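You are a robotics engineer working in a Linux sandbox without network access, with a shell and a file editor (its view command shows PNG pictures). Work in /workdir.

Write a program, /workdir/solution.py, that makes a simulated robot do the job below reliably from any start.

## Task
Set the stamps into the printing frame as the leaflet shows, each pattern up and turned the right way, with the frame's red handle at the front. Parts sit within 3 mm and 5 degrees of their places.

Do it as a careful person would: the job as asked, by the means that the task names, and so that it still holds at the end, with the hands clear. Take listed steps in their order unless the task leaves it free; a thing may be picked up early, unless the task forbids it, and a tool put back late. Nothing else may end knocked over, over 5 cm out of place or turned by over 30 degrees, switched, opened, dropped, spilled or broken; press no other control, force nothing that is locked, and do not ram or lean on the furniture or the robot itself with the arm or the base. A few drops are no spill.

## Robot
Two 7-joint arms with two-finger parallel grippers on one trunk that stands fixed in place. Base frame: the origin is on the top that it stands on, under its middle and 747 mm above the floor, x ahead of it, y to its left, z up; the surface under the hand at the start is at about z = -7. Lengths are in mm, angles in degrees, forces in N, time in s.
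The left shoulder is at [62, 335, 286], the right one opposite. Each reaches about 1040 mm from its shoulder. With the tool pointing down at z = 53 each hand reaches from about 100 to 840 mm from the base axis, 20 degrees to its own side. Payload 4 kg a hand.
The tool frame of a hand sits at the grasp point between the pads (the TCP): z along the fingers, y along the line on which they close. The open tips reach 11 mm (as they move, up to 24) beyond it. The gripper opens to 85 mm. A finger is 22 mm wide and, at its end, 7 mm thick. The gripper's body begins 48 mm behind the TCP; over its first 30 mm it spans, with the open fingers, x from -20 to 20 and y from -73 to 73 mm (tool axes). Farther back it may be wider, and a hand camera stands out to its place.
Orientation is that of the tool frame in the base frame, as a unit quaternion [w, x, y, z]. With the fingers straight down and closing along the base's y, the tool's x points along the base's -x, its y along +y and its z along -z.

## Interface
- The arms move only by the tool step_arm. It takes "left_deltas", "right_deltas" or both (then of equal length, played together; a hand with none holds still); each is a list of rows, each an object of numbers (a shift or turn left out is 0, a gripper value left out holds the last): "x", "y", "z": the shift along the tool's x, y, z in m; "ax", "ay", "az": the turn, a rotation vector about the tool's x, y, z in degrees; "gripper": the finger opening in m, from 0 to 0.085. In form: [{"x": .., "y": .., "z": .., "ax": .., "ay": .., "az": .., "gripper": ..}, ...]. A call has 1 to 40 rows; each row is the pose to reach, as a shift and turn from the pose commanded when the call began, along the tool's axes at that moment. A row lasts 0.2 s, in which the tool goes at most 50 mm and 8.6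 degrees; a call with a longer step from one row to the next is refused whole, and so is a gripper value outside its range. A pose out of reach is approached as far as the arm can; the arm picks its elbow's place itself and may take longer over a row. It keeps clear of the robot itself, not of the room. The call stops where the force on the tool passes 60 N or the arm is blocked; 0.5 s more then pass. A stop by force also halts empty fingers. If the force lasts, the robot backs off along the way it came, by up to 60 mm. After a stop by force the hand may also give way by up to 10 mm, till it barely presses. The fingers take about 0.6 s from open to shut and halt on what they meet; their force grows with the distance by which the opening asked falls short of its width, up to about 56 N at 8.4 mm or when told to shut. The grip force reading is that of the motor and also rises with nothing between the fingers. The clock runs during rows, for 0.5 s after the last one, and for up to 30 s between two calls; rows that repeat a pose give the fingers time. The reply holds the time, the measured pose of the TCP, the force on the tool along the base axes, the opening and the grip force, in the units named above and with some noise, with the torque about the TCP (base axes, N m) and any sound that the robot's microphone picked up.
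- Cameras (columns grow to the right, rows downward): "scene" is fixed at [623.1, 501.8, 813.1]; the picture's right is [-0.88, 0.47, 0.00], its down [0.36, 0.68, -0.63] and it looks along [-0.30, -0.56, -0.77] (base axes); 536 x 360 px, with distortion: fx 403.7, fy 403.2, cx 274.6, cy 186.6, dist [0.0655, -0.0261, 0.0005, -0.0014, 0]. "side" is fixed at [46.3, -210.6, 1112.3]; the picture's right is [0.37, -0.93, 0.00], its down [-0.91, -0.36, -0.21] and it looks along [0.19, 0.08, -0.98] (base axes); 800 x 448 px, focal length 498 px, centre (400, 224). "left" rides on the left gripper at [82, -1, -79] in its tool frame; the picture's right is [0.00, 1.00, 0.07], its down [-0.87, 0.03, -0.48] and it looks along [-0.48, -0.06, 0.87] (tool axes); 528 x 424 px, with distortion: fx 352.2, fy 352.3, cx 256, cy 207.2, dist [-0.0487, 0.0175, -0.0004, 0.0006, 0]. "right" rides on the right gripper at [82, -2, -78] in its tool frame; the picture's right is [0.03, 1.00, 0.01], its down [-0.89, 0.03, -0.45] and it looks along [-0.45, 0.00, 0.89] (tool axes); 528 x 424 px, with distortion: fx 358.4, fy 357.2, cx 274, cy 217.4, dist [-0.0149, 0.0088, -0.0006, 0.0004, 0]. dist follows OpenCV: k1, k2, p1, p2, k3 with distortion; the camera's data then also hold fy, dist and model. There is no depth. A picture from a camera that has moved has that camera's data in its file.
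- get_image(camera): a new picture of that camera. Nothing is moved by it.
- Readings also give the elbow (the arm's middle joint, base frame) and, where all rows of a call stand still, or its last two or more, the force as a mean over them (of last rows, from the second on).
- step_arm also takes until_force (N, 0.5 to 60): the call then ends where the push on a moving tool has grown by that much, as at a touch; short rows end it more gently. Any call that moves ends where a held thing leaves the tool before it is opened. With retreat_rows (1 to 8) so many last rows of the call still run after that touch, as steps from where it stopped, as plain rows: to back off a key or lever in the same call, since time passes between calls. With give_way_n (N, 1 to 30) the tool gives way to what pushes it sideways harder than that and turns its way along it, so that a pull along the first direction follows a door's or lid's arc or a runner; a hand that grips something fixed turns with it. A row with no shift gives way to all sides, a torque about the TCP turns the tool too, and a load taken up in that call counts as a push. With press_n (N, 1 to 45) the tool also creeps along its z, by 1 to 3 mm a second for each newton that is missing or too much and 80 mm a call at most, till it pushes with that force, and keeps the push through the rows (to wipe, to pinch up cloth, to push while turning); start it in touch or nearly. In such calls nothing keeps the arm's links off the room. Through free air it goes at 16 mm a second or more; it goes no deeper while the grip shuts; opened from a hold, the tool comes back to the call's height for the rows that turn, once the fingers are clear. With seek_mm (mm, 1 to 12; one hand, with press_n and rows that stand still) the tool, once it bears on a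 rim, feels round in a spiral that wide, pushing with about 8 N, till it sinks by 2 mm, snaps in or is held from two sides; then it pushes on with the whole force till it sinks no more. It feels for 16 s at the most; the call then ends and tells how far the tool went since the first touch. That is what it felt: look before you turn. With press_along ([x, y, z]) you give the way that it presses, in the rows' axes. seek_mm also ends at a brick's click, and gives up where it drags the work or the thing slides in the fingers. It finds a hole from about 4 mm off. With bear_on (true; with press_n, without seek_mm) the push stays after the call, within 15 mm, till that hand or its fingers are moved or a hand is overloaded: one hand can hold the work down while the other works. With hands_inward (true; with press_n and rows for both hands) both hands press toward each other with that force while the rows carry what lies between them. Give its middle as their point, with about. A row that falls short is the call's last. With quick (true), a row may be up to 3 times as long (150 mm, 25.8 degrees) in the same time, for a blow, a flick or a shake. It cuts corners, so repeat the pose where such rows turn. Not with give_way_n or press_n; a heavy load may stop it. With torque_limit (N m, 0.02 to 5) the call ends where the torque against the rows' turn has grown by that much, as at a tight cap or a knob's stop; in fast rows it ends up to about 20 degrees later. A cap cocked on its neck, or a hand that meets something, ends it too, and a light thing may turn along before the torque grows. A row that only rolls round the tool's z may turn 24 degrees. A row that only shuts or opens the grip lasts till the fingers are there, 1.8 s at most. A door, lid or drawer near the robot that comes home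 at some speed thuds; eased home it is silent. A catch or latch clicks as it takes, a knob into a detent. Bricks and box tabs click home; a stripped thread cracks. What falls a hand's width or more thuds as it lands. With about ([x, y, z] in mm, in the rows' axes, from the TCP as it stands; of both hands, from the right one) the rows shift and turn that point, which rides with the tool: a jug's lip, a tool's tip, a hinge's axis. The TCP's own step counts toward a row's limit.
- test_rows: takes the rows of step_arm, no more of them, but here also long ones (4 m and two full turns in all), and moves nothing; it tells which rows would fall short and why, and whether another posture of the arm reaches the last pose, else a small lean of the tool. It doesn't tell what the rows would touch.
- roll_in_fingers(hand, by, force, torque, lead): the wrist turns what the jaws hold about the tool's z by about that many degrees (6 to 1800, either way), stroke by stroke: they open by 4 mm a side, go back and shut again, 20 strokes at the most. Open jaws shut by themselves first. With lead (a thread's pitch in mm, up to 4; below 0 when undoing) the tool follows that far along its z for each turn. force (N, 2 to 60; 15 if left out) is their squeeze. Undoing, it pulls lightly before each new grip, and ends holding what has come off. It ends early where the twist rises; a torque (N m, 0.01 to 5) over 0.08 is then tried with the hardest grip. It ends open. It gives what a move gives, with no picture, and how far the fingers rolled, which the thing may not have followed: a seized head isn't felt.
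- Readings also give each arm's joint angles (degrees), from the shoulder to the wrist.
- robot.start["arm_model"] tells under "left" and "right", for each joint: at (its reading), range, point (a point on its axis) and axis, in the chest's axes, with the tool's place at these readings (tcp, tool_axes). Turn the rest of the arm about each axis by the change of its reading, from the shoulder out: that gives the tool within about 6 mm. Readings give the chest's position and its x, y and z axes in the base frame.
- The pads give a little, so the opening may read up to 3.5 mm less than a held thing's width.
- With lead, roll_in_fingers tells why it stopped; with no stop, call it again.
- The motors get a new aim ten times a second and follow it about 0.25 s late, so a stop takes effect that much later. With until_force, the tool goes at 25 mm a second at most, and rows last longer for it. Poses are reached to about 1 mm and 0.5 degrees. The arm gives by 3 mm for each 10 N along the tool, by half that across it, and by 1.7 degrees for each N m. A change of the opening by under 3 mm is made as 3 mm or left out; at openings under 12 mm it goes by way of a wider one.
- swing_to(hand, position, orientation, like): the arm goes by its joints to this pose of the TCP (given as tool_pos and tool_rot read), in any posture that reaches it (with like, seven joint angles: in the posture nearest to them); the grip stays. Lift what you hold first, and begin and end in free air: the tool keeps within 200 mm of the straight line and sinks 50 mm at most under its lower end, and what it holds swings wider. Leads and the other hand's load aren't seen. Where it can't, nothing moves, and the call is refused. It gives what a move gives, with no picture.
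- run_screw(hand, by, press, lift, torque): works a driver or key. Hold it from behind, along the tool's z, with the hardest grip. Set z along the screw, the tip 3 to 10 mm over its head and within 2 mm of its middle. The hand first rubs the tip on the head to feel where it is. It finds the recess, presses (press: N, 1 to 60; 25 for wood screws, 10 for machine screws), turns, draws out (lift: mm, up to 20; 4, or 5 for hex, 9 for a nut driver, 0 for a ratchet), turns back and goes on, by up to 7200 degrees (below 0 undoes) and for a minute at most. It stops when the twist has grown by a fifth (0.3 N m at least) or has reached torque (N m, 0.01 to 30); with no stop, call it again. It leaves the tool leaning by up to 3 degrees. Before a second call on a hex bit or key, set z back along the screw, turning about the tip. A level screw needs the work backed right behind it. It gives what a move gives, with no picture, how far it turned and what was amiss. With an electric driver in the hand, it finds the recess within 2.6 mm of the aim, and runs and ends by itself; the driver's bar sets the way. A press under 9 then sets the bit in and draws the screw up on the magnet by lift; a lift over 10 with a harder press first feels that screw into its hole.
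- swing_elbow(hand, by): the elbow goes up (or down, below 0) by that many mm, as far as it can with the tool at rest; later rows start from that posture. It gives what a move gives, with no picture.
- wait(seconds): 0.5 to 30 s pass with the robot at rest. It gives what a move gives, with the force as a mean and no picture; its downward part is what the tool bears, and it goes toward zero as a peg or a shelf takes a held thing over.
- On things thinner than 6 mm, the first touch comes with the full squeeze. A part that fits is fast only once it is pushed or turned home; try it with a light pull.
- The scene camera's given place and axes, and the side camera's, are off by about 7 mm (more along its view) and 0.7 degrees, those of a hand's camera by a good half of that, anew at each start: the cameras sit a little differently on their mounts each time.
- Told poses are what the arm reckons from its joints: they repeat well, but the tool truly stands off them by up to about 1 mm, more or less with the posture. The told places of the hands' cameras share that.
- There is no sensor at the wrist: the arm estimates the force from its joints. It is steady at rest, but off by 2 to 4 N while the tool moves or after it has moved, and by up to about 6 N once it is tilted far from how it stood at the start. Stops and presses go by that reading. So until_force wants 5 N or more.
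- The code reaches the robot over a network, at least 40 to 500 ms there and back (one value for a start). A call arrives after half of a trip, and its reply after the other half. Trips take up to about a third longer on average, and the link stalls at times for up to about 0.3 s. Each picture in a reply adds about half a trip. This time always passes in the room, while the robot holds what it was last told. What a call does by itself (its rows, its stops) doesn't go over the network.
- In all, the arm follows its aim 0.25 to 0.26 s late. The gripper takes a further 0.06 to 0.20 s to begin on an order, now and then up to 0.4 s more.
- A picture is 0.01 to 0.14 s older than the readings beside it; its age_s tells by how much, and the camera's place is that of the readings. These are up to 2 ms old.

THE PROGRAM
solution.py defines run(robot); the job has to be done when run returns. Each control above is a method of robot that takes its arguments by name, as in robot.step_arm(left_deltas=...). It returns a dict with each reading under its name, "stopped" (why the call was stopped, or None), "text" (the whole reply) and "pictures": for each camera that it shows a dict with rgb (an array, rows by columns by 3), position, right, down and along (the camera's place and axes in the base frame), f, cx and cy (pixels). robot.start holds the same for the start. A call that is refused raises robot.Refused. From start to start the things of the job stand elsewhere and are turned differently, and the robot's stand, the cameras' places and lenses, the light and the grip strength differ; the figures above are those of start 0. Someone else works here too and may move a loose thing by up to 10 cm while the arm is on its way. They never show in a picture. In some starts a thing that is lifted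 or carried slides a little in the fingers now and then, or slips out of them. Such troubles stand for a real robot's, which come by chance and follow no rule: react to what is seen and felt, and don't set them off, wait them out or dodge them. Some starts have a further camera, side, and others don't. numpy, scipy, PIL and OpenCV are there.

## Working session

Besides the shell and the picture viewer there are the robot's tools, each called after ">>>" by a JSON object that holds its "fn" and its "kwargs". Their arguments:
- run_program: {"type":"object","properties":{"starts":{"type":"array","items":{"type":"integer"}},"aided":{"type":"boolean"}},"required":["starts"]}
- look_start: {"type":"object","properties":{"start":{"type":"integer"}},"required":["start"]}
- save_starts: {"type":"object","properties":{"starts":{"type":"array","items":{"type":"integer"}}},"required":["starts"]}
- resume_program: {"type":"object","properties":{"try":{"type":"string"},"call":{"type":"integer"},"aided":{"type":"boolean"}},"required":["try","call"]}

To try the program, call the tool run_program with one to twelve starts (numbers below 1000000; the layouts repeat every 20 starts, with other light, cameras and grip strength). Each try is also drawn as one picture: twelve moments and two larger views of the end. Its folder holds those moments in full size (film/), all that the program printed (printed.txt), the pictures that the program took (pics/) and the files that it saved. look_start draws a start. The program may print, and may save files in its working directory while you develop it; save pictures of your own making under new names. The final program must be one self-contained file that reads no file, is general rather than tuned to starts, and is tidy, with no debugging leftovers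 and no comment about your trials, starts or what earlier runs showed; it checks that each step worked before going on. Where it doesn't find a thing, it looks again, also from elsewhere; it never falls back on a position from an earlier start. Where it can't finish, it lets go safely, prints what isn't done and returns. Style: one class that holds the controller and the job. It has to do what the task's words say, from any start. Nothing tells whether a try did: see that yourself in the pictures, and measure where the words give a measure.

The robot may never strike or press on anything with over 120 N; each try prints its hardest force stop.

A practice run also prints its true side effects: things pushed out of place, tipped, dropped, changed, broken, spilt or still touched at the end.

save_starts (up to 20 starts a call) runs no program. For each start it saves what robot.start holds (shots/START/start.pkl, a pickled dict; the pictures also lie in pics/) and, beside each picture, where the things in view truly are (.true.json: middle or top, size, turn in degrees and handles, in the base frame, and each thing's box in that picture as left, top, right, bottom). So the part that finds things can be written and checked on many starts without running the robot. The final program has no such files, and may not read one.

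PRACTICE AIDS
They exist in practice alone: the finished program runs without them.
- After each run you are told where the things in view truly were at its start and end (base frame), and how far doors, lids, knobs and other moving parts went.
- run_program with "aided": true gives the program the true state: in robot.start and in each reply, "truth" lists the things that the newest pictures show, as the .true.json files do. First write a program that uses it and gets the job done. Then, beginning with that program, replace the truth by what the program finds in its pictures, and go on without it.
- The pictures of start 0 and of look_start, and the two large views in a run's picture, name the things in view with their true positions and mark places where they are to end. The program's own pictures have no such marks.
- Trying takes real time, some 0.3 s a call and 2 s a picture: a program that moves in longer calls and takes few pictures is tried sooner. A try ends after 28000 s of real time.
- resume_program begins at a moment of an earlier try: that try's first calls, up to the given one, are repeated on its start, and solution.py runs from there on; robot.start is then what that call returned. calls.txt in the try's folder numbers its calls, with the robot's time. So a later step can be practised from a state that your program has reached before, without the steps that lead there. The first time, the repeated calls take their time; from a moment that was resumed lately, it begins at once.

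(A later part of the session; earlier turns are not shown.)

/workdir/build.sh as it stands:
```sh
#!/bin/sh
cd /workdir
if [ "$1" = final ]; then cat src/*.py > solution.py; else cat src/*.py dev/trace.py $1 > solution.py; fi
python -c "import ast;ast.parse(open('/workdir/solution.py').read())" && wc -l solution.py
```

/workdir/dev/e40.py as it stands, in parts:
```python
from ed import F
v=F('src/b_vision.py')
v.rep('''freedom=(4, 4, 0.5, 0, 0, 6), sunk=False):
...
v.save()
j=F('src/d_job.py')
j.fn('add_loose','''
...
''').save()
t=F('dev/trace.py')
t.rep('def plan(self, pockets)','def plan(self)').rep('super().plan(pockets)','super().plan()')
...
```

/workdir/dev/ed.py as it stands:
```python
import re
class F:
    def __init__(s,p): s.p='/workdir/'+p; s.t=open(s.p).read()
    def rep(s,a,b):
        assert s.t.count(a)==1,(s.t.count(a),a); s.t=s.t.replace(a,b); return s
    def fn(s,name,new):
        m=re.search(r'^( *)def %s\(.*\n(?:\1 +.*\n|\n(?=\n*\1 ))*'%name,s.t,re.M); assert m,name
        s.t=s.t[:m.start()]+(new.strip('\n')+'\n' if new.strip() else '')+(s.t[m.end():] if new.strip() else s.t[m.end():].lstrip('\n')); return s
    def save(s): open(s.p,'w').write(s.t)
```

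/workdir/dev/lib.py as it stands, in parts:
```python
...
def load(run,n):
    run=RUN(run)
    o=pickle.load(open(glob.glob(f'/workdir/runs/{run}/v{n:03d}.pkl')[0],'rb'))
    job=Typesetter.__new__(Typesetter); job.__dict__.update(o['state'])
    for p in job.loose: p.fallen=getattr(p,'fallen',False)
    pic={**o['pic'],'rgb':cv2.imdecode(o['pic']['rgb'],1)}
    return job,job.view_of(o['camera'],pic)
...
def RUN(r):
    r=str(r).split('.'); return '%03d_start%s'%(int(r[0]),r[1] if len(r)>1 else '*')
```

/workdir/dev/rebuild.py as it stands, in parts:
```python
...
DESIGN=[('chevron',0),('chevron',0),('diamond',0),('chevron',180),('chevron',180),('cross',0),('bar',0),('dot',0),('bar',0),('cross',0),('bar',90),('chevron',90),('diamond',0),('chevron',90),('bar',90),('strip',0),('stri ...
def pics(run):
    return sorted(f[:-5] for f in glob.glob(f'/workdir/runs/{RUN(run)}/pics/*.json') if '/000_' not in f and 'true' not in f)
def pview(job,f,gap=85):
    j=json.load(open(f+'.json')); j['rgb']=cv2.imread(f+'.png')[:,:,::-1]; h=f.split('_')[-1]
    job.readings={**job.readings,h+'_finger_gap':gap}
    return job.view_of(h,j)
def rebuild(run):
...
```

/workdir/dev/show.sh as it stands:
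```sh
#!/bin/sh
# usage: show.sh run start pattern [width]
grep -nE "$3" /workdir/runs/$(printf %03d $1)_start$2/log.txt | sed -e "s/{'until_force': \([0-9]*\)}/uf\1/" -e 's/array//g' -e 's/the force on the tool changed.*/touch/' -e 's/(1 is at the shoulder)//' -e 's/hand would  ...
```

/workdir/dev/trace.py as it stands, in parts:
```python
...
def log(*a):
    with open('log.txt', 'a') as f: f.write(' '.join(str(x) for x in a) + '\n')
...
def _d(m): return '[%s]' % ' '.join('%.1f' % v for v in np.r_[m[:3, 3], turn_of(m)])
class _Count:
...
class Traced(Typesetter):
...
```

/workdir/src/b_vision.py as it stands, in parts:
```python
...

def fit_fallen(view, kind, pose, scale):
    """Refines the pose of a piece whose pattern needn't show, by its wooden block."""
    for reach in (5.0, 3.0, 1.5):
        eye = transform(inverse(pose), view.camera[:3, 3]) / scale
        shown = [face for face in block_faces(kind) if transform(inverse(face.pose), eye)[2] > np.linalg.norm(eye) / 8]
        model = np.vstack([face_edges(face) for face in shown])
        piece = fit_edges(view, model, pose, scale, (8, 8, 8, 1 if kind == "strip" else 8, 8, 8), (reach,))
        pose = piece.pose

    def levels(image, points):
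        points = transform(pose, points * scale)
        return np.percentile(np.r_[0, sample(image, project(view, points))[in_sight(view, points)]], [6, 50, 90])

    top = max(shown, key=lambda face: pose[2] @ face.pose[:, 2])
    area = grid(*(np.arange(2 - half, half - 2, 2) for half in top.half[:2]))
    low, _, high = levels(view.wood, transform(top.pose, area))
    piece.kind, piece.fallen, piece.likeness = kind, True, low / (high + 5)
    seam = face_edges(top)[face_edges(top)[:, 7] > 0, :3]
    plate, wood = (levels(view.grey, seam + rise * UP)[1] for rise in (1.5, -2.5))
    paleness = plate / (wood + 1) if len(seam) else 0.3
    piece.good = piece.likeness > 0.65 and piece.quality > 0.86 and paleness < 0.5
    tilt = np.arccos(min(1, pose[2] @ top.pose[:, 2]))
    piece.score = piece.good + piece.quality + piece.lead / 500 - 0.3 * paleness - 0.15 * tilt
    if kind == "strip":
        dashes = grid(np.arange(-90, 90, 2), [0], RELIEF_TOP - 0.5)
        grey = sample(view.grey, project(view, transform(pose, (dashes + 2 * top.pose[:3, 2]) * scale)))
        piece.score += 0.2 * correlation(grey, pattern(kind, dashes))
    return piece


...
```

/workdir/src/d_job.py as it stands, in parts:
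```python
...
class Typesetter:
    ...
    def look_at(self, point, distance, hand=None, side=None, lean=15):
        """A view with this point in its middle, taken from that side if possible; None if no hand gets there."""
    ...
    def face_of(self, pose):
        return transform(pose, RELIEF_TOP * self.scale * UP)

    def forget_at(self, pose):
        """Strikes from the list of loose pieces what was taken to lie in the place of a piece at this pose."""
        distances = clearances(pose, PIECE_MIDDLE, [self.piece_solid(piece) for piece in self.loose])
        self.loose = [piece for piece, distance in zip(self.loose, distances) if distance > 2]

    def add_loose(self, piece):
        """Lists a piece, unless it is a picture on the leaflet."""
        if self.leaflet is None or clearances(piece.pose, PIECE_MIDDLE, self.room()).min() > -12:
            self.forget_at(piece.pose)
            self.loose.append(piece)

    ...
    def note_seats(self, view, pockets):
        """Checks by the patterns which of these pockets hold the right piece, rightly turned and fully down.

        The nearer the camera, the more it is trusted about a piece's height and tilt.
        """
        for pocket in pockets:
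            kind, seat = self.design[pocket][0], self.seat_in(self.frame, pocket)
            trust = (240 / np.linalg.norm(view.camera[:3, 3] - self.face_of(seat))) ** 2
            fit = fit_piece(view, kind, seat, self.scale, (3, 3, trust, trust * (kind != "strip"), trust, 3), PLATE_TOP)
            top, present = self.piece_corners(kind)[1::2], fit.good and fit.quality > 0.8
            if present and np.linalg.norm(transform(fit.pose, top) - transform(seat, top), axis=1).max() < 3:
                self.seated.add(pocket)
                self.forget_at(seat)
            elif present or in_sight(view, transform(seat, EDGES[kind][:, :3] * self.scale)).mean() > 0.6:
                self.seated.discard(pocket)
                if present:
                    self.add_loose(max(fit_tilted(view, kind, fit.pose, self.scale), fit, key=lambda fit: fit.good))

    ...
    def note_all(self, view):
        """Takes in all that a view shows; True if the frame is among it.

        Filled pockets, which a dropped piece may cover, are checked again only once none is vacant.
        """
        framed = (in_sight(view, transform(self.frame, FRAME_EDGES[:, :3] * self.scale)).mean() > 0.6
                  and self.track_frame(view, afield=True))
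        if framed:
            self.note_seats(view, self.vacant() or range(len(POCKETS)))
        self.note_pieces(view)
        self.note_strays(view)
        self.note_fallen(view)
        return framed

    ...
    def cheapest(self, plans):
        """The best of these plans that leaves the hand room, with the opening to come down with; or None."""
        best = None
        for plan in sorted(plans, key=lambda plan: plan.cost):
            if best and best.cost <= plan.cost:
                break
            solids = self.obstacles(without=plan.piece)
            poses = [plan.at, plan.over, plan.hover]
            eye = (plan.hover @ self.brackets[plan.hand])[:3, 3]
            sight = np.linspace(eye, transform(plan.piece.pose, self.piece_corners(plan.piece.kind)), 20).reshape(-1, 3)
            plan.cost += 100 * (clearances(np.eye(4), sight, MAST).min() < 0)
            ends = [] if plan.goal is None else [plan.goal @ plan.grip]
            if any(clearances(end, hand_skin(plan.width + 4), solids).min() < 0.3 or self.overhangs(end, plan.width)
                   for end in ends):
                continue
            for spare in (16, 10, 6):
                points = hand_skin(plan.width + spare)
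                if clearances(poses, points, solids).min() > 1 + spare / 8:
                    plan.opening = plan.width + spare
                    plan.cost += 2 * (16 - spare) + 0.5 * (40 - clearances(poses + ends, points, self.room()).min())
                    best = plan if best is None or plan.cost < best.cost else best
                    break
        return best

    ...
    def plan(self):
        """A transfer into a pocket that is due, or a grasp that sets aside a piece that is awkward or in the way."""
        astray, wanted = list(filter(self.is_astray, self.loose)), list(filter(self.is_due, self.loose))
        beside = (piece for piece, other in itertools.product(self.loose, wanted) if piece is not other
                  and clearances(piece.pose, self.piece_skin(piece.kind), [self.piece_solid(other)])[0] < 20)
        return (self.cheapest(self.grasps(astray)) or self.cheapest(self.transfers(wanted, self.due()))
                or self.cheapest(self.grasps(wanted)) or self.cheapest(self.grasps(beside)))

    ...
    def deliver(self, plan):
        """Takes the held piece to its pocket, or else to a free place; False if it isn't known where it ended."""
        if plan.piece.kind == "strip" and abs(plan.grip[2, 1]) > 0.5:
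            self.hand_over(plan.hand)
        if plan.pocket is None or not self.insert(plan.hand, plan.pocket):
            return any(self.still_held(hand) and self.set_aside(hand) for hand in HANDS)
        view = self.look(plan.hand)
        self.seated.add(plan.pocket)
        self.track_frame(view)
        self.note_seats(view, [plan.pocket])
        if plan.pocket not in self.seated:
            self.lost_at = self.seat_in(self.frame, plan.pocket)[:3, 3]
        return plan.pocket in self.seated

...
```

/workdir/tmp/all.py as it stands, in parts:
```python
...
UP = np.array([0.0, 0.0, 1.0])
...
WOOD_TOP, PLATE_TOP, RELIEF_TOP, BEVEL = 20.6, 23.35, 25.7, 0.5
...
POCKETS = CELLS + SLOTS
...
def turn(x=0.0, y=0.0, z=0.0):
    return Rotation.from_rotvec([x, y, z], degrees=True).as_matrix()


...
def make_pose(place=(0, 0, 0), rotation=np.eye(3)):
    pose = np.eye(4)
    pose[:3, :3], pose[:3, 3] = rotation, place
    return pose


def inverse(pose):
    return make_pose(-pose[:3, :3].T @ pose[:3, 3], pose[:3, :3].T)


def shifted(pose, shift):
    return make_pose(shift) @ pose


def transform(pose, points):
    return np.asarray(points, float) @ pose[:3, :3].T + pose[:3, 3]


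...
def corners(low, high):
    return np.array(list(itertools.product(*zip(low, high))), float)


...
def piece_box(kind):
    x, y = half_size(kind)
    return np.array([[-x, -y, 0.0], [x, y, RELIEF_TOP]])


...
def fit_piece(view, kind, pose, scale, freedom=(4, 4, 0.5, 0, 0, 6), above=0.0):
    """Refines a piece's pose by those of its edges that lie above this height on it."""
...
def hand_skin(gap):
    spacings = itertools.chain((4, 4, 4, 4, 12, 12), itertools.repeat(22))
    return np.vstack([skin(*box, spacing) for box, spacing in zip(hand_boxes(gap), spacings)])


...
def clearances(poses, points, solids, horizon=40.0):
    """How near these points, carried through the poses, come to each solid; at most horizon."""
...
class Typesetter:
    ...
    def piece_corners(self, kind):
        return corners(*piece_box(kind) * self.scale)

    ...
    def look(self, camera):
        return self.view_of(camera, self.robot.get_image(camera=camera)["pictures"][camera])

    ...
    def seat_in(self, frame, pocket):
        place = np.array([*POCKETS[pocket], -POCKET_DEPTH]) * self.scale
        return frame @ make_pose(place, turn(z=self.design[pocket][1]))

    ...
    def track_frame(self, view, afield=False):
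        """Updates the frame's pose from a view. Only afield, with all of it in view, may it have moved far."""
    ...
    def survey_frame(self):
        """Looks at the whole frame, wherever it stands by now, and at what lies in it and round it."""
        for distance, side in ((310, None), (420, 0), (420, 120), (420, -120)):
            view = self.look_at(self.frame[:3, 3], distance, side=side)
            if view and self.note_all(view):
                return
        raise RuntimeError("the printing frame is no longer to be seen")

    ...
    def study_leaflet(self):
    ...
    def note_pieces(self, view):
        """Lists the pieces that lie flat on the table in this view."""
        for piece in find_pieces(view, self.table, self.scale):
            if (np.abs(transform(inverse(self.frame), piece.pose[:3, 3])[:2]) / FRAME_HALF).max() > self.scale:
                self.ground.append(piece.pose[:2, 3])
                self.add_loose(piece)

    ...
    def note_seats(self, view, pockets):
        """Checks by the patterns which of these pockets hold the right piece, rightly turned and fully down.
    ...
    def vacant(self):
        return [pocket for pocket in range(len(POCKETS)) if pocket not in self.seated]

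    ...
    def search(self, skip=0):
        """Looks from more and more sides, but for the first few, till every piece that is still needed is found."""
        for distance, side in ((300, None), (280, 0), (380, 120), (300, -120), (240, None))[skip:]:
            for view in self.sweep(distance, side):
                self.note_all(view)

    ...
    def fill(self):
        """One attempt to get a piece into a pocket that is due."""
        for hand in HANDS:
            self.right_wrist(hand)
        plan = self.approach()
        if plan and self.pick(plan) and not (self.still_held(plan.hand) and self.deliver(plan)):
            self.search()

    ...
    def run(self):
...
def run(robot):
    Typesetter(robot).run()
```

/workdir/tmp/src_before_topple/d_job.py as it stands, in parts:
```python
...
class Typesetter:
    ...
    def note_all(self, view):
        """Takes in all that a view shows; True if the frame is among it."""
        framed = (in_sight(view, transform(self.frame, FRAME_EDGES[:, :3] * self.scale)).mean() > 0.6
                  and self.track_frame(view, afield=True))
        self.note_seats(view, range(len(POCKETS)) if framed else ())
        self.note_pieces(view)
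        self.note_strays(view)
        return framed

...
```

View /workdir/tmp/a.png

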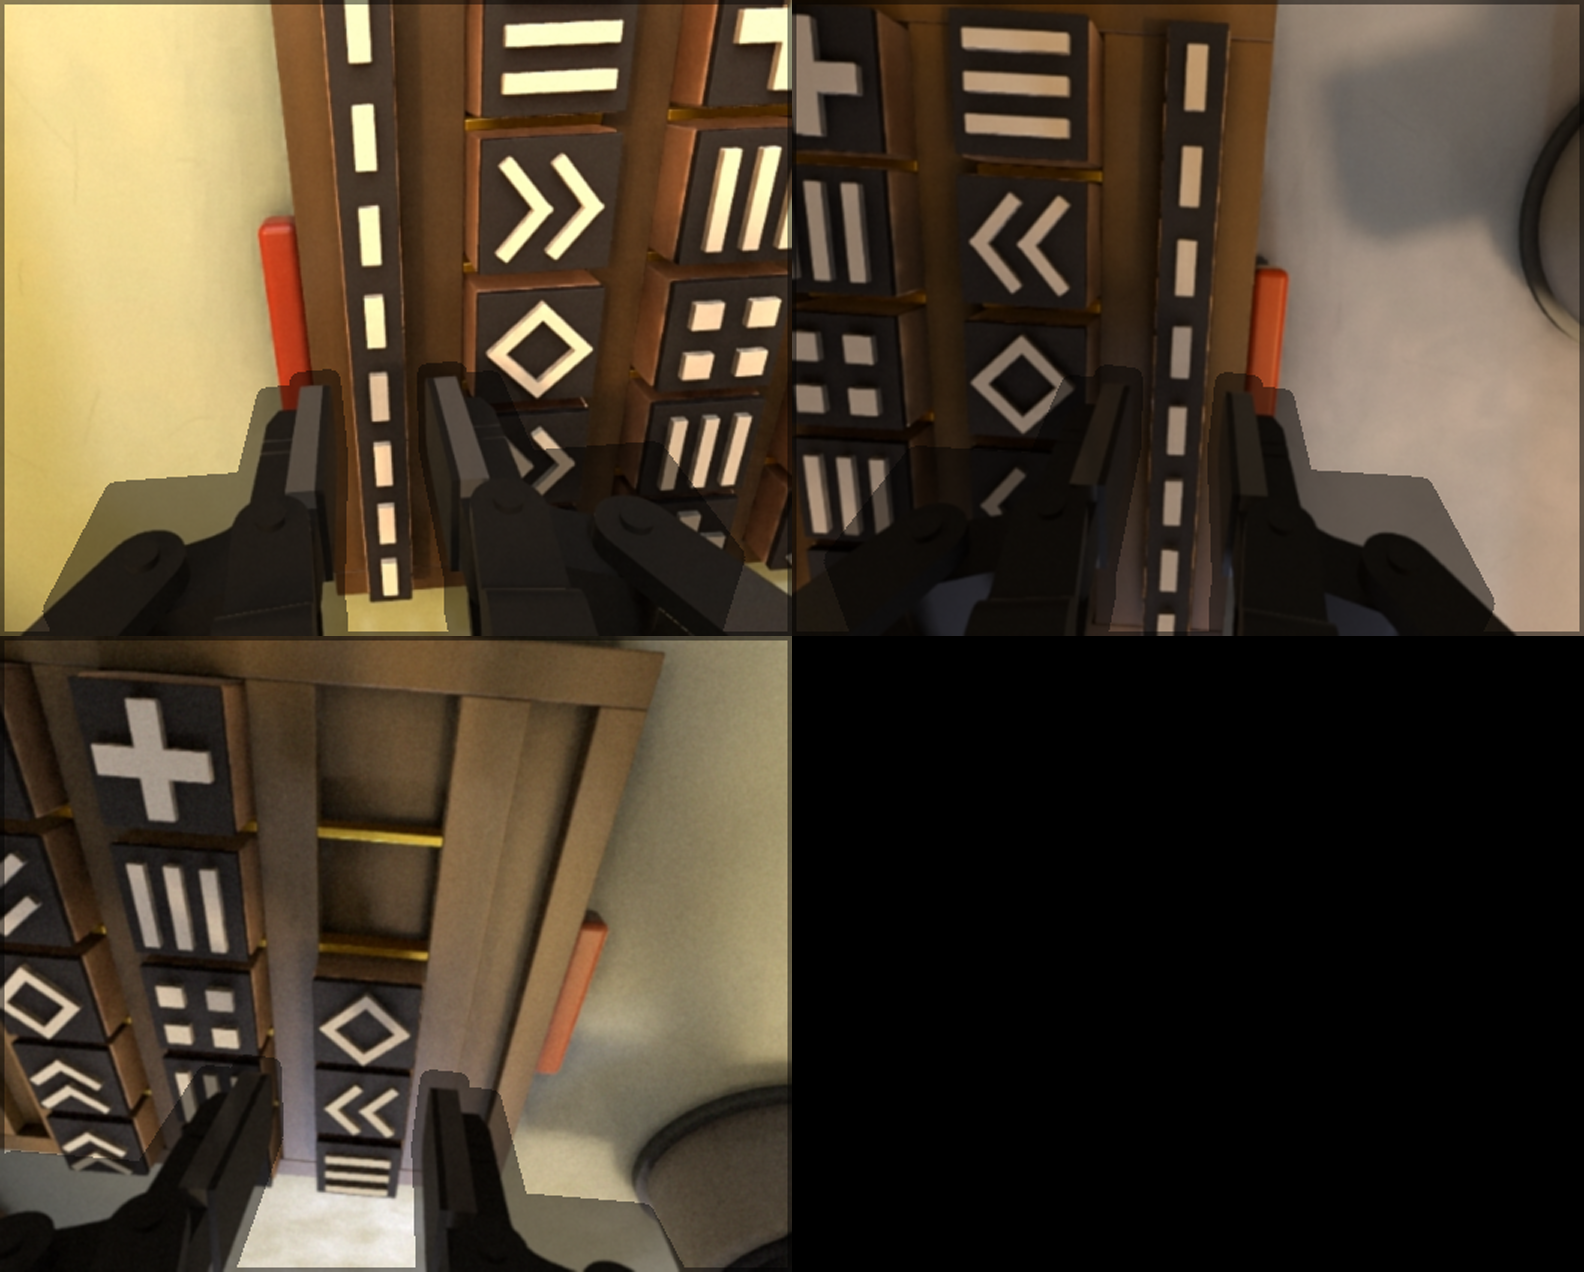

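```bash
cd /workdir/runs && for d in 022_start*; do echo $d $(grep -E '^(seat|final) 1[56]' $d/log.txt | sed -e 's/ q [0-9.]* l [0-9.]*//' -e 's/ -*0.0 -*0.0 -*[0-9.]*\]/]/') $(grep '^MEASURE ' $d/log.txt | sed 's/.*\] \(-*[0-9.]* [0-9.]*\) (.*/\1/'); done
```

```text
022_start23 seat 15 [0.0 -0.5 -0.9] seat 16 [0.7 0.2 -1.2] final 15 [-0.1 -0.4 -0.2] final 16 [0.2 -0.0 -0.5] -4.90 0.9221
022_start25 seat 16 [0.1 -0.1 -0.7] seat 15 [0.1 0.2 -1.7] final 15 [0.1 0.8 -1.3] final 16 [0.5 -0.5 -0.4] -7.97 1.0092
022_start26 seat 16 [-0.2 0.4 -0.7] seat 15 [0.8 0.2 -1.4] final 15 [0.3 0.4 -0.1] final 16 [0.2 0.2 -0.6] -7.54 1.0542
022_start27 seat 16 [-1.4 -0.2 -1.5] seat 15 [-0.2 0.1 -1.6] final 15 [0.5 0.4 -0.8] final 16 [-0.3 -0.5 -0.9] -7.16 1.0382
022_start28 seat 15 [-1.1 0.3 -1.3] seat 16 [-0.4 -0.2 -0.9] final 15 [-0.5 0.6 -1.1] final 16 [0.4 -0.1 -0.2] -0.13 0.9840
022_start29 seat 15 [-0.6 0.1 -1.5] seat 16 [0.1 -0.1 -1.1] final 15 [0.4 0.3 -0.4] final 16 [-0.5 -0.4 -0.8] -6.48 1.0718
022_start30 seat 16 [1.0 0.1 -1.1] seat 15 [1.1 0.2 -1.4] final 15 [0.2 0.5 -0.5] final 16 [0.4 -0.1 -0.4] -5.47 0.9931
022_start31 seat 16 [1.0 -0.2 -1.6] seat 15 [0.9 0.1 -1.6] final 15 [0.5 0.5 -1.1] final 16 [0.0 -0.6 -0.9] -0.80 1.0045
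022_start32 seat 15 [0.5 0.1 -0.9] seat 16 [0.3 -0.2 -1.2] final 15 [-0.3 0.8 -1.3] final 16 [0.7 -0.4 -0.5] -5.14 1.0728
022_start34 seat 16 [-0.3 0.1 -2.4] seat 15 [0.5 0.1 -1.1] final 15 [-0.3 0.5 -0.7] final 16 [0.2 -0.0 -0.4] -0.91 1.0544
```

```bash
cd /workdir/dev && cat > t_seat4.py <<'EOF'
from rebuild import *
import re, multiprocessing as mp
def fits(job,v,p):
    kind=DESIGN[p][0]; seat0=job.seat_in(job.frame,p); out=[]
    face=transform(seat0,25*UP); sight=v.camera[:3,3]-face
    t=(0,2.3*(-1)**p) if kind=='strip' else [(12,0),(-12,0),(0,12),(0,-12)][p%4]
    z=(240/np.linalg.norm(sight))**2
    for seat in (seat0,shifted(seat0,-8*sight/sight[2]),seat0@inverse(make_pose(4*UP,turn(*t)))):
        f=fit_piece(v,kind,seat,job.scale,(3,3,z,z*(kind!='strip'),z,3),PLATE_TOP)
        c=job.piece_corners(kind)[1::2]; m=transform(f.pose,c)-transform(seat,c)
        out.append([f.quality,f.likeness,np.linalg.norm(m[:,:2],axis=1).max(),m[:,2].max(),m[:,2].min(),kind=='strip'])
    return out
def one(run):
    res=[]
    if run.startswith('25'):
        job=rebuild(run); job.seated=set(range(17)); v=pview(job,pics(run)[-4 if '10019' in run else -1]); job.track_frame(v,True)
        return [(run,'far' if (run,p)!=('25.12008',15) else 'bad',p,fits(job,v,p)) for p in range(17)]
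    n=None
    for l in open(f'/workdir/runs/{RUN(run)}/log.txt'):
        w=l.split()
        if w[:1]==['look']: n=int(w[1]); job=None
        if w[:1] in(['seat'],['final']):
            if job is None:
                job,v=load(run,n); job.home=job.frame; job.seated.add(int(w[1])); job.track_frame(v,w[0]=='final')
            res.append((run,'near' if w[0]=='seat' else 'far',int(w[1]),fits(job,v,int(w[1]))))
    return res
runs=['22.%d'%s for s in (23,25,26,27,28,29,30,31,32,34)]+['25.%d'%s for s in (1000,2001,3002,4004,5013,6015,7016,8017,9018,10019,11007,12008)]
R=sum(mp.Pool(4).map(one,runs),[])
for k in('near','far','bad'):
  S=[r for r in R if r[1]==k]; A0=np.array([r[3] for r in S])
  for st in (0,1):
    B=A0[A0[:,0,5]==st]
    if not len(B): continue
    print(k,'strip' if st else 'stamp',len(B),'q',B[:,0,0].min().round(2),'l',B[:,0,1].min().round(2),*[(n,np.percentile(B[:,0,i],[0,50,99,100])) for n,i in(('side',2),('rise',3),('sink',4))])
    for a,b in ((3,2),(3,1.7),(2.6,2)): print('    pass',a,b,((B[...,0]>.8)&(B[...,1]>.72)&(B[...,2]<a)&(B[...,3]<b)).mean(0))
EOF
OMP_NUM_THREADS=1 python t_seat4.py
```

```text
near stamp 150 q 1.0 l 0.89 ('side', array([0.18, 0.62, 1.11, 1.15])) ('rise', array([-1.08,  0.05,  0.8 ,  0.91])) ('sink', array([-2.05, -0.25,  0.52,  0.63]))
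    pass 3 2 [1. 0. 0.]
    pass 3 1.7 [1. 0. 0.]
    pass 2.6 2 [1. 0. 0.]
near strip 20 q 0.99 l 0.93 ('side', array([0.16, 0.66, 1.33, 1.38])) ('rise', array([-1.81, -1.02, -0.58, -0.54])) ('sink', array([-2.21, -1.61, -0.92, -0.91]))
    pass 3 2 [1. 0. 0.]
    pass 3 1.7 [1. 0. 0.]
    pass 2.6 2 [1. 0. 0.]
far stamp 330 q 1.0 l 0.96 ('side', array([0.1 , 0.55, 1.04, 1.16])) ('rise', array([-0.05,  0.01,  0.09,  0.12])) ('sink', array([-0.07, -0.01,  0.05,  0.09]))
    pass 3 2 [1.   1.   0.03]
    pass 3 1.7 [1.   1.   0.03]
    pass 2.6 2 [1.   1.   0.02]
far strip 43 q 0.95 l 0.96 ('side', array([0.34, 0.63, 0.98, 1.  ])) ('rise', array([-0.45, -0.19,  0.08,  0.1 ])) ('sink', array([-1.04, -0.61, -0.29, -0.27]))
    pass 3 2 [1.   1.   0.63]
    pass 3 1.7 [1.   1.   0.63]
    pass 2.6 2 [1.   1.   0.28]
bad strip 1 q 0.99 l 0.98 ('side', array([3.25, 3.25, 3.25, 3.25])) ('rise', array([0.62, 0.62, 0.62, 0.62])) ('sink', array([-0.51, -0.51, -0.51, -0.51]))
    pass 3 2 [0. 0. 0.]
    pass 3 1.7 [0. 0. 0.]
    pass 2.6 2 [0. 0. 0.]
```

```bash
cd /workdir/dev && cat > e41.py <<'EOF'
from ed import F
j=F('src/d_job.py')
j.rep('''            if present and np.linalg.norm(transform(fit.pose, top) - transform(seat, top), axis=1).max() < 3:
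''','''            x, y, rise = (transform(fit.pose, top) - transform(seat, top)).T
            if present and np.hypot(x, y).max() < 2.5 and rise.max() < 2:
''')
j.rep('''            for spare in (16, 10, 6):
                points = hand_skin(plan.width + spare)
                if clearances(poses, points, solids).min() > 1 + spare / 8:''','''            for spare, margin, extra in ((16, 3, 0), (10, 2.25, 12), (6, 1.75, 20), (4, 0.5, 80)):
                points = hand_skin(plan.width + spare)
                if clearances(poses, points, solids).min() > margin:''')
j.rep('plan.cost += 2 * (16 - spare) + 0.5','plan.cost += extra + 0.5')
j.save()
EOF
python e41.py; sed -n '360,380p' ../runs/025_start12008/calls.txt | cut -c1-150; ls ../runs/025_start12008/pics | grep png | head -30 | tr '\n' ' '
```

```text
360 531.0 s step_arm
361 531.0 s get_image
362 533.2 s step_arm
363 534.5 s step_arm
364 535.7 s step_arm
365 537.0 s step_arm
366 537.0 s test_rows
367 540.2 s step_arm
368 540.2 s get_image
369 540.4 s test_rows
370 545.0 s step_arm
371 546.6 s step_arm
372 547.7 s step_arm
373 548.8 s step_arm
374 548.9 s get_image
375 549.2 s test_rows
376 552.2 s step_arm
377 555.3 s step_arm
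378 555.3 s get_image
379 556.8 s step_arm
380 558.2 s step_arm
000_left.png 000_right.png 000_scene.png 000_side.png 009_left.png 012_left.png 016_left.png 019_left.png 028_right.png 032_right.png 035_right.png 039_right.png 043_right.png 057_left.png 061_left.png 065_left.png 068_left.png 072_left.png 076_left.png 081_left.png 089_left.png 097_left.png 100_left.png 109_left.png 116_left.png 119_left.png 127_left.png 134_left.png 138_left.png 146_left.png 
```

```bash
cd /workdir/dev && cat > mk12008.py <<'EOF'
from rebuild import *
import base64
job=rebuild('25.12008'); P=pics('25.12008')
class R: pass
for f in P[8:16]:
    v=pview(job,f)
    job.look_at=lambda *a,**k: v
    try: job.study_leaflet(); print('leaflet',f); break
    except RuntimeError: pass
del job.look_at
for f in P[:16]: job.note_pieces(pview(job,f))
print(len(job.loose),len(job.ground))
job.loose=[]; job.seated=set(range(15))
print([f[-9:] for f in P[-12:]])
b=base64.b64encode(pickle.dumps({k:v for k,v in vars(job).items() if k not in('robot','readings')})).decode()
open('/workdir/tmp/extra.py','w').write(f'''
import base64 as _b64
def run(robot):
    job = Traced.__new__(Traced); job.__dict__.update(_pickle.loads(_b64.b64decode("{b}")))
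    job.robot = _Count(robot); job.readings = robot.wait(seconds=0.5)
    def work():
        view = job.look('right'); job.seated.add(15); job.track_frame(view); job.note_seats(view, [15])
        job.search()
        for _ in range(8):
            job.fill()
            if not job.vacant():
                job.survey_frame()
                if not job.vacant(): return
    job.work = work
    try: job.run()
    except Exception: print(_tb.format_exc())
''')
os.system('/workdir/build.sh tmp/extra.py')
EOF
OMP_NUM_THREADS=1 python mk12008.py; grep -n get_image ../runs/025_start12008/calls.txt | tail -8
```

```text
1882 solution.py
leaflet /workdir/runs/025_start12008/pics/057_left
17 69
['361_right', '369_right', '/381_left', '/390_left', '/396_left', '404_right', '411_right', '417_right', '421_right', '429_right', '435_right', '438_right']
354:354 517.4 s get_image
361:361 531.0 s get_image
368:368 540.2 s get_image
374:374 548.9 s get_image
378:378 555.3 s get_image
385:385 563.9 s get_image
391:391 572.8 s get_image
394:394 575.0 s get_image
```

>>> {"fn": "resume_program", "kwargs": {"try": "025_start12008", "call": 373}}

```text
start 12008: the program ran to its end; ended at 550 s after 2 calls; force stops 0; side effects: none; picture: runs/027_start12008/film.png
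truly, at the start (base frame, mm): printing frame middle [316.0, -141.0, 12.0], turned -89.0 degrees; chevron stamp middle [133.0, -203.0, 12.0], turned 155.0 degrees; chevron stamp middle [178.0, 11.0, 12.0], turned 156.0 degrees; diamond stamp middle [155.0, -371.0, 12.0], turned 162.0 degrees; chevron stamp middle [212.0, 115.0, 12.0], turned 174.0 degrees; chevron stamp middle [261.0, 159.0, 12.0], turned -93.0 degrees; cross stamp middle [117.0, 155.0, 12.0], turned -125.0 degrees; bar stamp middle [351.0, -327.0, 12.0], turned -170.0 degrees; dot stamp middle [360.0, 58.0, 12.0], turned -6.0 degrees; bar stamp middle [297.0, -373.0, 12.0], turned -12.0 degrees; cross stamp middle [237.0, 34.0, 12.0], turned 9.0 degrees; bar stamp middle [356.0, 154.0, 12.0], turned 144.0 degrees; chevron stamp middle [137.0, 92.0, 12.0], turned -95.0 degrees; diamond stamp middle [223.0, -309.0, 12.0], turned -88.0 degrees; chevron stamp middle [376.0, -387.0, 12.0], turned 0.0 degrees; bar stamp middle [222.0, -381.0, 12.0], turned 172.0 degrees
truly, at the end (base frame, mm): printing frame middle [315.0, -140.0, 12.0], turned -89.0 degrees; chevron stamp middle [374.0, -60.0, 28.0], turned -89.0 degrees; chevron stamp middle [376.0, -178.0, 28.0], turned 91.0 degrees; diamond stamp middle [267.0, -140.0, 28.0], turned -179.0 degrees; chevron stamp middle [376.0, -218.0, 28.0], turned 91.0 degrees; chevron stamp middle [375.0, -99.0, 28.0], turned -89.0 degrees; cross stamp middle [320.0, -61.0, 28.0], turned -89.0 degrees; bar stamp middle [266.0, -62.0, 28.0], turned -179.0 degrees; dot stamp middle [321.0, -140.0, 28.0], turned 1.0 degrees; bar stamp middle [320.0, -100.0, 28.0], turned -89.0 degrees; cross stamp middle [323.0, -218.0, 28.0], turned 1.0 degrees; bar stamp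 middle [322.0, -179.0, 28.0], turned 91.0 degrees; chevron stamp middle [267.0, -101.0, 28.0], turned 1.0 degrees; diamond stamp middle [375.0, -139.0, 28.0], turned -179.0 degrees; chevron stamp middle [268.0, -180.0, 28.0], turned 1.0 degrees; bar stamp middle [268.0, -220.0, 28.0], turned -179.0 degrees
Traceback (most recent call last):
  File "solution.py", line 1881, in run
    try: job.run()
         ~~~~~~~^^
  File "solution.py", line 1757, in run
    task()
    ~~~~^^
  File "solution.py", line 1873, in work
    view = job.look('right'); job.seated.add(15); job.track_frame(view); job.note_seats(view, [15])
  File "solution.py", line 1806, in look
    _pickle.dump(dict(camera=camera, pic={**pic, 'rgb': cv2.imencode('.png', pic['rgb'])[1]}, state=self.state(), truth=reply.get('truth')), f)
    ~~~~~~~~~~~~^^^^^^^^^^^^^^^^^^^^^^^^^^^^^^^^^^^^^^^^^^^^^^^^^^^^^^^^^^^^^^^^^^^^^^^^^^^^^^^^^^^^^^^^^^^^^^^^^^^^^^^^^^^^^^^^^^^^^^^^^^^^^^^
AttributeError: Can't get local object 'run.<locals>.work'
```

```bash
cd /workdir/dev && sed -i 's/    def work():/    def work(job):/; s/    job.work = work/    Traced.work = work/' mk12008.py && OMP_NUM_THREADS=1 python mk12008.py
```

```text
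1882 solution.py
leaflet /workdir/runs/025_start12008/pics/057_left
17 69
['361_right', '369_right', '/381_left', '/390_left', '/396_left', '404_right', '411_right', '417_right', '421_right', '429_right', '435_right', '438_right']
```

>>> {"fn": "resume_program", "kwargs": {"try": "025_start12008", "call": 373}}

```text
start 12008: the program ran to its end; ended at 698 s after 112 calls; force stops 0; side effects: none; picture: runs/028_start12008/film.png
truly, at the start (base frame, mm): printing frame middle [316.0, -141.0, 12.0], turned -89.0 degrees; chevron stamp middle [133.0, -203.0, 12.0], turned 155.0 degrees; chevron stamp middle [178.0, 11.0, 12.0], turned 156.0 degrees; diamond stamp middle [155.0, -371.0, 12.0], turned 162.0 degrees; chevron stamp middle [212.0, 115.0, 12.0], turned 174.0 degrees; chevron stamp middle [261.0, 159.0, 12.0], turned -93.0 degrees; cross stamp middle [117.0, 155.0, 12.0], turned -125.0 degrees; bar stamp middle [351.0, -327.0, 12.0], turned -170.0 degrees; dot stamp middle [360.0, 58.0, 12.0], turned -6.0 degrees; bar stamp middle [297.0, -373.0, 12.0], turned -12.0 degrees; cross stamp middle [237.0, 34.0, 12.0], turned 9.0 degrees; bar stamp middle [356.0, 154.0, 12.0], turned 144.0 degrees; chevron stamp middle [137.0, 92.0, 12.0], turned -95.0 degrees; diamond stamp middle [223.0, -309.0, 12.0], turned -88.0 degrees; chevron stamp middle [376.0, -387.0, 12.0], turned 0.0 degrees; bar stamp middle [222.0, -381.0, 12.0], turned 172.0 degrees
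truly, at the end (base frame, mm): printing frame middle [315.0, -140.0, 12.0], turned -89.0 degrees; chevron stamp middle [374.0, -60.0, 28.0], turned -89.0 degrees; chevron stamp middle [375.0, -178.0, 28.0], turned 91.0 degrees; diamond stamp middle [266.0, -140.0, 28.0], turned -179.0 degrees; chevron stamp middle [376.0, -218.0, 28.0], turned 91.0 degrees; chevron stamp middle [375.0, -99.0, 28.0], turned -89.0 degrees; cross stamp middle [320.0, -61.0, 28.0], turned -89.0 degrees; bar stamp middle [266.0, -62.0, 28.0], turned -179.0 degrees; dot stamp middle [321.0, -140.0, 28.0], turned 1.0 degrees; bar stamp middle [320.0, -100.0, 28.0], turned -89.0 degrees; cross stamp middle [323.0, -218.0, 28.0], turned 1.0 degrees; bar stamp middle [322.0, -179.0, 28.0], turned 91.0 degrees; chevron stamp middle [267.0, -101.0, 28.0], turned 1.0 degrees; diamond stamp middle [375.0, -139.0, 28.0], turned -179.0 degrees; chevron stamp middle [268.0, -180.0, 28.0], turned 1.0 degrees; bar stamp middle [268.0, -220.0, 28.0], turned -179.0 degrees
Not set: back strip.
```

```bash
cd /workdir && dev/show.sh 28 12008 '.' 170 | grep -vE 'frame q|elbow' | head -90
```

```text
1: look 1 right #1
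3:SEATBAD 15 q 1.00 l 0.95 [1.7 0.3 2.1 0.0 -1.9 -0.1] miss 5.3
4:SEARCH {'strip': 1}
6: play #4 t=553 l 1 (85.4 618.9 415.8 | 59.3 t0) e [0.3 -0.2 -0.2 0.1 -0.1 0.1] F [1.9, 0.2, 1.0] gap 41.6 j7 4.7 
7: play #6 t=555 r 5 (405.0 -299.3 204.5 | -80.0 t28) e [-0.1 -0.1 0.7 0.4 -0.3 0.2] F [1.2, 0.9, 0.0] gap 85.1 j7 -111.8 
8: look 2 right #7
9: play #9 t=560 r 5 (215.3 -349.1 224.2 | -100.0 t15) e [-0.7 0.7 -0.0 -0.3 -0.2 0.0] F [0.1, 0.3, 0.1] gap 85.1 j7 -141.2 
10: look 3 right #10
11: play #12 t=568 r 18 (196.7 -282.0 213.8 | 24.0 t12) e [1.2 0.1 -0.5 -0.1 0.1 -0.2] F [-0.3, 0.7, -0.5] gap 85.1 j7 -39.0 
13: play #14 t=575 r 17 (179.9 -219.3 204.0 | 140.0 t28) e [-0.4 0.2 0.3 0.1 -0.1 0.2] F [-1.0, 1.0, 1.0] gap 85.1 j7 111.8 
14: look 4 right #15
16: play #18 t=584 r 8 (264.0 52.6 203.5 | 140.0 t28) e [-1.2 -0.2 -0.2 0.1 0.2 0.1] F [0.2, -1.0, 2.1] gap 85.1 j7 62.6 
17: look 5 right #19
20: play #23 t=593 r 5 (453.5 35.0 203.6 | 120.0 t28) e [0.7 0.7 0.5 -0.1 -0.2 -0.1] F [0.2, 0.1, 1.4] gap 85.1 j7 63.7 
21: look 6 right #24
22:searched {} 2
23: plan strip (420.7 -138.7 18.1 | -88.9 t2) right pocket None cost 30 spare 6 (0.0 0.0 34.3 | 0.0 t0) 0.2s
26: play #28 t=598 r 7 (465.5 -228.5 193.9 | 120.0 t28) e [-0.7 -0.7 -0.4 0.2 -0.1 -0.0] F [0.8, 0.9, 1.7] gap 85.1 j7 99.7 
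27: look 7 right #29
29: NOFRAME
30: NOFRAME
31: NOFRAME
32:final 15 q 0.99 l 0.98 [1.3 -0.0 -0.1 0.0 -0.6 -0.3] miss 1.6
33:empty 16 q 0.42 l 0.00 [-0.2 3.0 -0.1 -0.0 -0.0 -0.3] miss 3.6
34:NOTTHERE strip False
35: plan strip (424.2 102.3 0.6 | 78.4 t0) right pocket 16 cost 35 spare 16 (0.0 0.0 34.3 | 0.0 t0) 0.1s
37: UNREACH right 10 (424.2 102.3 34.9 | 78.4 t0) right (row 7: joint 1 at its end ; short by 26.0 mm and 4.0 degrees; another posture of the arm reaches the l
38: UNREACH right 11 (424.2 102.3 34.9 | 78.4 t0) right (row 8: joint 1 at its end ; short by 31.0 mm and 3.0 degrees; another posture of the arm reaches the 
39: UNREACH right 14 (424.2 102.3 34.9 | 78.4 t0) right (row 8: joint 1 at its end ; short by 34.0 mm and 5.0 degrees; another posture of the arm 
40: UNREACH right 19 (424.2 102.3 34.9 | 78.4 t0) right (row 14: joint 1 at its end ; short by 7.0 mm and 0.0 degrees; another posture of the arm re
41: NOROUTE right (424.2 102.3 89.5 | 78.4 t0) 2.7s
42: plan strip (424.2 102.3 0.6 | 78.4 t0) right pocket 16 cost 40 spare 16 (20.0 0.0 34.3 | 0.0 t0) 0.1s
43: UNREACH right 11 (428.2 121.9 34.9 | 78.4 t0) right (row 7: joint 1 at its end ; short by 10.0 mm and 1.0 degrees; another posture of the arm reaches t
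44: UNREACH right 12 (428.2 121.9 34.9 | 78.4 t0) right (row 8: joint 1 at its end ; short by 23.0 mm and 2.0 degrees; another posture of the arm reaches 
45: UNREACH right 15 (428.2 121.9 34.9 | 78.4 t0) right (row 8: joint 1 at its end ; short by 20.0 mm and 3.0 degrees; another posture of the 
46: UNREACH right 19 (428.2 121.9 34.9 | 78.4 t0) right (row 14: joint 1 at its end ; short by 19.0 mm and 1.0 degrees; another posture of the arm r
47: NOROUTE right (428.2 121.9 89.5 | 78.4 t0) 0.9s
48: plan strip (424.2 102.3 0.6 | 78.4 t0) right pocket 16 cost 42 spare 16 (40.0 0.0 34.3 | 0.0 t0) 0.1s
49: UNREACH right 11 (432.2 141.5 34.9 | 78.4 t0) right (row 7: joint 1 at its end ; short by 20.0 mm and 2.0 degrees; another posture of the arm reaches t
50: UNREACH right 12 (432.2 141.5 34.9 | 78.4 t0) right (row 8: joint 1 at its end ; short by 36.0 mm and 4.0 degrees; another posture of the arm reaches 
51: UNREACH right 15 (432.2 141.5 34.9 | 78.4 t0) right (row 8: joint 1 at its end ; short by 29.0 mm and 4.0 degrees; another posture of the 
52: UNREACH right 20 (432.2 141.5 34.9 | 78.4 t0) right (row 15: joint 1 at its end ; short by 32.0 mm and 0.0 degrees; another posture of the arm r
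53: NOROUTE right (432.2 141.5 89.5 | 78.4 t0) 0.9s
54: plan strip (424.2 102.3 0.6 | 78.4 t0) left pocket 16 cost 47 spare 16 (0.0 0.0 34.3 | 0.0 t0) 0.2s
55: play #44 t=608 r 17 (85.4 -618.9 415.8 | 5.0 t0) e [1.9 -2.0 1.1 0.3 0.2 0.0] F [-0.2, 0.7, 0.3] gap 85.1 j7 97.1 
56: play #46 t=612 l 18 (424.2 102.3 89.5 | 78.4 t0) e [-1.5 -0.7 1.8 -0.2 -0.1 -0.0] F [1.3, 0.3, 1.7] gap 31.7 j7 -84.9 
57: look 8 left #47
58: plan strip (425.3 101.1 -0.2 | 78.5 t0) left pocket 16 cost 19 spare 10 (0.0 0.0 34.3 | 0.0 t0) 0.1s
59: play #48 t=615 l 3 (425.3 101.1 50.2 | 78.5 t0) e [0.1 -0.8 -0.5 0.1 0.1 -0.2] F [2.4, -0.4, 2.5] gap 25.6 j7 -81.3 
60: play #49 t=616 l 4 (425.3 101.1 34.1 | 78.5 t0) e [0.3 -0.3 0.2 0.1 0.1 -0.2] F [1.2, -0.3, 2.2] gap 25.6 j7 -80.9 uf12 
61: play #50 t=618 l 2 (425.6 100.8 34.3 | 78.3 t0) e [0.0 -0.1 0.0 0.0 0.0 0.0] F [1.3, -0.7, 1.8] gap 15.7 j7 -80.9 
62: play #51 t=619 l 3 (425.3 101.1 89.5 | 78.5 t0) e [-0.6 0.1 -0.3 0.2 -0.0 0.4] F [1.9, 0.1, 0.6] gap 15.7 j7 -85.1 
63:pick strip
64: play #53 t=622 l 12 (323.7 -20.1 90.4 | -5.0 t0) e [0.2 0.8 -0.3 -0.3 -0.0 0.0] F [1.0, 0.1, 0.5] gap 15.7 j7 -23.3 
65: play #54 t=625 l 12 (222.7 -141.3 91.7 | -88.8 t0) e [-1.0 -0.4 0.4 0.2 0.1 -0.0] F [2.2, 2.0, 0.9] gap 15.7 j7 39.6 
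66: look 9 left #55
67: grip q 0.99 l 0.89 [-0.6 -0.2 -0.6 -0.0 0.5 0.1]
69:WAYIN
70: play #57 t=630 l 19 (222.6 -141.5 54.9 | -88.9 t1) e [0.3 0.6 -0.1 0.1 0.0 -0.4] F [4.0, 1.3, 1.8] gap 16.0 j7 43.8 uf22 
71: play #58 t=631 l 2 (222.9 -140.9 49.5 | -89.4 t0) e [-0.2 -0.8 0.7 0.2 -0.1 0.2] F [3.1, 1.0, 3.9] gap 16.0 j7 43.8 uf10 
72: play #59 t=632 l 2 (222.7 -141.7 50.2 | -89.2 t0) e [0.0 0.5 -0.5 -0.6 0.1 -0.0] F [1.9, 0.9, 1.2] gap 22.1 j7 44.4 
73: play #60 t=634 l 3 (222.7 -141.7 92.3 | -89.2 t0) e [0.2 0.1 0.0 -0.2 -0.2 0.0] F [2.4, 0.8, 1.1] gap 22.1 j7 42.1 
74:insert 16 held False
75: look 10 left #61
77:seat 16 q 1.00 l 0.93 [-0.4 -0.2 -1.3 -0.0 0.1 -0.0] miss 1.6
78: play #63 t=636 l 5 (299.3 -116.4 235.8 | -80.0 t15) e [-0.2 -0.8 -0.2 0.1 0.1 0.2] F [1.0, 1.0, 0.6] gap 85.1 j7 45.2 
79: look 11 left #64
82: NOFRAME
83: NOFRAME
84:final 0 q 1.00 l 0.98 [0.3 -0.2 -0.0 0.0 -0.0 0.1] miss 0.5
85:final 1 q 1.00 l 0.98 [-0.2 0.3 0.0 0.0 -0.0 0.0] miss 0.4
86:final 2 q 1.00 l 0.98 [0.2 -0.5 0.0 0.0 0.0 0.0] miss 0.5
87:final 3 q 1.00 l 0.98 [0.6 0.4 0.0 -0.0 0.0 0.0] miss 0.7
88:final 4 q 1.00 l 0.98 [0.2 0.4 0.0 -0.0 0.0 0.1] miss 0.5
89:final 5 q 1.00 l 0.98 [-0.4 0.4 0.0 0.0 0.0 0.1] miss 0.6
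90:final 6 q 1.00 l 0.99 [0.1 -0.4 0.0 0.0 -0.0 0.3] miss 0.5
91:final 7 q 1.00 l 0.99 [0.4 -0.4 0.0 0.0 0.0 0.1] miss 0.6
92:final 8 q 1.00 l 0.99 [-0.6 0.0 0.0 0.0 -0.0 -0.0] miss 0.6
93:final 9 q 1.00 l 0.98 [-0.7 0.5 0.1 -0.0 -0.0 0.1] miss 1.0
94:final 10 q 1.00 l 0.98 [0.5 -0.5 0.0 0.0 0.0 0.0] miss 0.8
95:final 11 q 1.00 l 0.99 [0.5 0.1 0.0 0.0 0.0 -0.1] miss 0.5
96:final 12 q 1.00 l 0.99 [-0.4 -0.2 0.0 -0.0 0.0 0.2] miss 0.5
97:final 13 q 1.00 l 0.99 [0.5 0.5 -0.0 -0.0 0.0 -0.1] miss 0.7
98:final 14 q 1.00 l 0.99 [-0.1 -0.2 0.0 -0.0 -0.0 0.1] miss 0.3
99:empty 15 q 0.99 l 0.95 [1.4 1.9 0.1 0.0 -0.3 0.8] miss 3.6
100:final 16 q 1.00 l 0.97 [0.3 -0.5 -0.4 0.0 -0.2 0.0] miss 0.9
101: plan strip (426.0 -139.1 16.7 | -89.1 t8) left pocket None cost 106 spare 6 (0.0 0.0 39.3 | 0.0 t0) 1.8s
102: play #66 t=641 l 3 (395.0 -73.8 201.7 | -80.0 t28) e [0.2 -0.7 0.6 0.3 -0.1 -0.1] F [0.6, 0.3, 1.9] gap 85.1 j7 80.1 
103: look 12 left #67
106: NOFRAME
```

```bash
cd /workdir/dev && cat > e42.py <<'EOF'
from ed import F
j=F('src/d_job.py')
j.fn('note_seats','''
    def fit_in_pocket(self, view, pocket):
        return fit_seated(view, self.design[pocket][0], self.seat_in(self.frame, pocket), self.scale)

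    def note_seat(self, view, pocket):
        """Settles by a close view whether a pocket holds the right piece, rightly turned and fully down."""
        self.seated.add(pocket)
        self.track_frame(view)
        piece = self.fit_in_pocket(view, pocket)
        if piece.down:
            self.forget_at(piece.pose)
        else:
            self.seated.discard(pocket)
            self.lost_at = piece.pose[:3, 3]
            if piece.good:
                self.add_loose(piece)

    def note_seats(self, view):
        """Takes a close look at each pocket that doesn't seem in this view as it is listed.

        Filled pockets, which a dropped piece may cover, are checked again only once none is vacant.
        """
        fits = {pocket: self.fit_in_pocket(view, pocket) for pocket in self.vacant() or range(len(POCKETS))}
        for pocket, piece in fits.items():
            if piece.shown > 0.6 and piece.down != (pocket in self.seated):
                self.note_seat(self.look_at(self.face_of(piece.pose), 170) or view, pocket)
''')
j.rep('''        """Takes in all that a view shows; True if the frame is among it.

        Filled pockets, which a dropped piece may cover, are checked again only once none is vacant.
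        """
''','''        """Takes in all that a view shows; True if the frame is among it."""
''')
j.rep('self.note_seats(view, self.vacant() or range(len(POCKETS)))','self.note_seats(view)')
j.rep('''        view = self.look(plan.hand)
        self.seated.add(plan.pocket)
        self.track_frame(view)
        self.note_seats(view, [plan.pocket])
        if plan.pocket not in self.seated:
            self.lost_at = self.seat_in(self.frame, plan.pocket)[:3, 3]
''','''        self.note_seat(self.look(plan.hand), plan.pocket)
''')
j.save()
v=F('src/b_vision.py')
v.rep('''def fit_fallen(view''','''def fit_seated(view, kind, seat, scale):
    """Fits a piece by its pattern and tells whether it is down in this seat. Only a near view tells its height."""
    play = (240 / np.linalg.norm(view.camera[:3, 3] - transform(seat, RELIEF_TOP * scale * UP))) ** 2
    piece = fit_piece(view, kind, seat, scale, (3, 3, play, play * (kind != "strip"), play, 3), PLATE_TOP)
    top = corners(*piece_box(kind) * scale)[1::2]
    x, y, rise = (transform(piece.pose, top) - transform(seat, top)).T
    piece.good = piece.good and piece.quality > 0.8
    piece.down = piece.good and np.hypot(x, y).max() < 2.5 and rise.max() < 2
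    return piece


def fit_fallen(view''').save()
t=F('dev/trace.py')
t.fn('note_seats','''
    def fit_in_pocket(self, view, pocket):
        f = super().fit_in_pocket(view, pocket); seat = self.seat_in(self.frame, pocket)
        near = np.linalg.norm(view.camera[:3, 3] - self.face_of(seat)) < 185
        log(('seat' if near else 'final') if f.down else 'SEATBAD' if near else 'DOUBT' if pocket in self.seated else 'empty', pocket, 'q %.2f l %.2f' % (f.quality, f.likeness), _d(inverse(seat) @ f.pose))
        return f
''').save()
EOF
python e42.py; sed -i "s/view = job.look('right'); job.seated.add(15); job.track_frame(view); job.note_seats(view, \[15\])/job.note_seat(job.look('right'), 15)/" mk12008.py; OMP_NUM_THREADS=1 python mk12008.py; tail -22 trace.py
```

```text
1892 solution.py
leaflet /workdir/runs/025_start12008/pics/057_left
17 69
['361_right', '369_right', '/381_left', '/390_left', '/396_left', '404_right', '411_right', '417_right', '421_right', '429_right', '435_right', '438_right']
        for p in self.loose:
            if all(p is not q for q in k): log('FALLEN', p.kind, _p(p.pose), 'up %.2f q %.2f l %.2f' % (p.pose[2, 2], p.quality, p.likeness), '%.1fs' % (_time.time() - t))
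    def look_again(self, hand, piece):
        r = super().look_again(hand, piece)
        if all(apart(p.pose, piece.pose) > 20 for p in r): log('NOTTHERE', piece.kind, piece.fallen)
        return r
    def hand_over(self, giver):
        super().hand_over(giver); log('HANDOVER' if self.holds(OTHER_HAND[giver]) else 'HANDOVERBAD')
    def fit_in_pocket(self, view, pocket):
        f = super().fit_in_pocket(view, pocket); seat = self.seat_in(self.frame, pocket)
        near = np.linalg.norm(view.camera[:3, 3] - self.face_of(seat)) < 185
        log(('seat' if near else 'final') if f.down else 'SEATBAD' if near else 'DOUBT' if pocket in self.seated else 'empty', pocket, 'q %.2f l %.2f' % (f.quality, f.likeness), _d(inverse(seat) @ f.pose))
        return f
_calibrate = calibrate
def calibrate(*a):
    r = _calibrate(*a); log('  calib error %.2f' % r.error); return r
def run(robot):
    t = _time.time(); job = Traced(_Count(robot))
    try: job.run()
    except Exception: print(_tb.format_exc()); log(_tb.format_exc())
    words = Counter(l.split()[0] for l in open('log.txt') if l.split() and l.split()[0].isupper())
    print('seated', len(job.seated), 'real %.0f' % (_time.time() - t), 'pics', job.n, ' '.join('%s:%d' % w for w in words.items()))
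```

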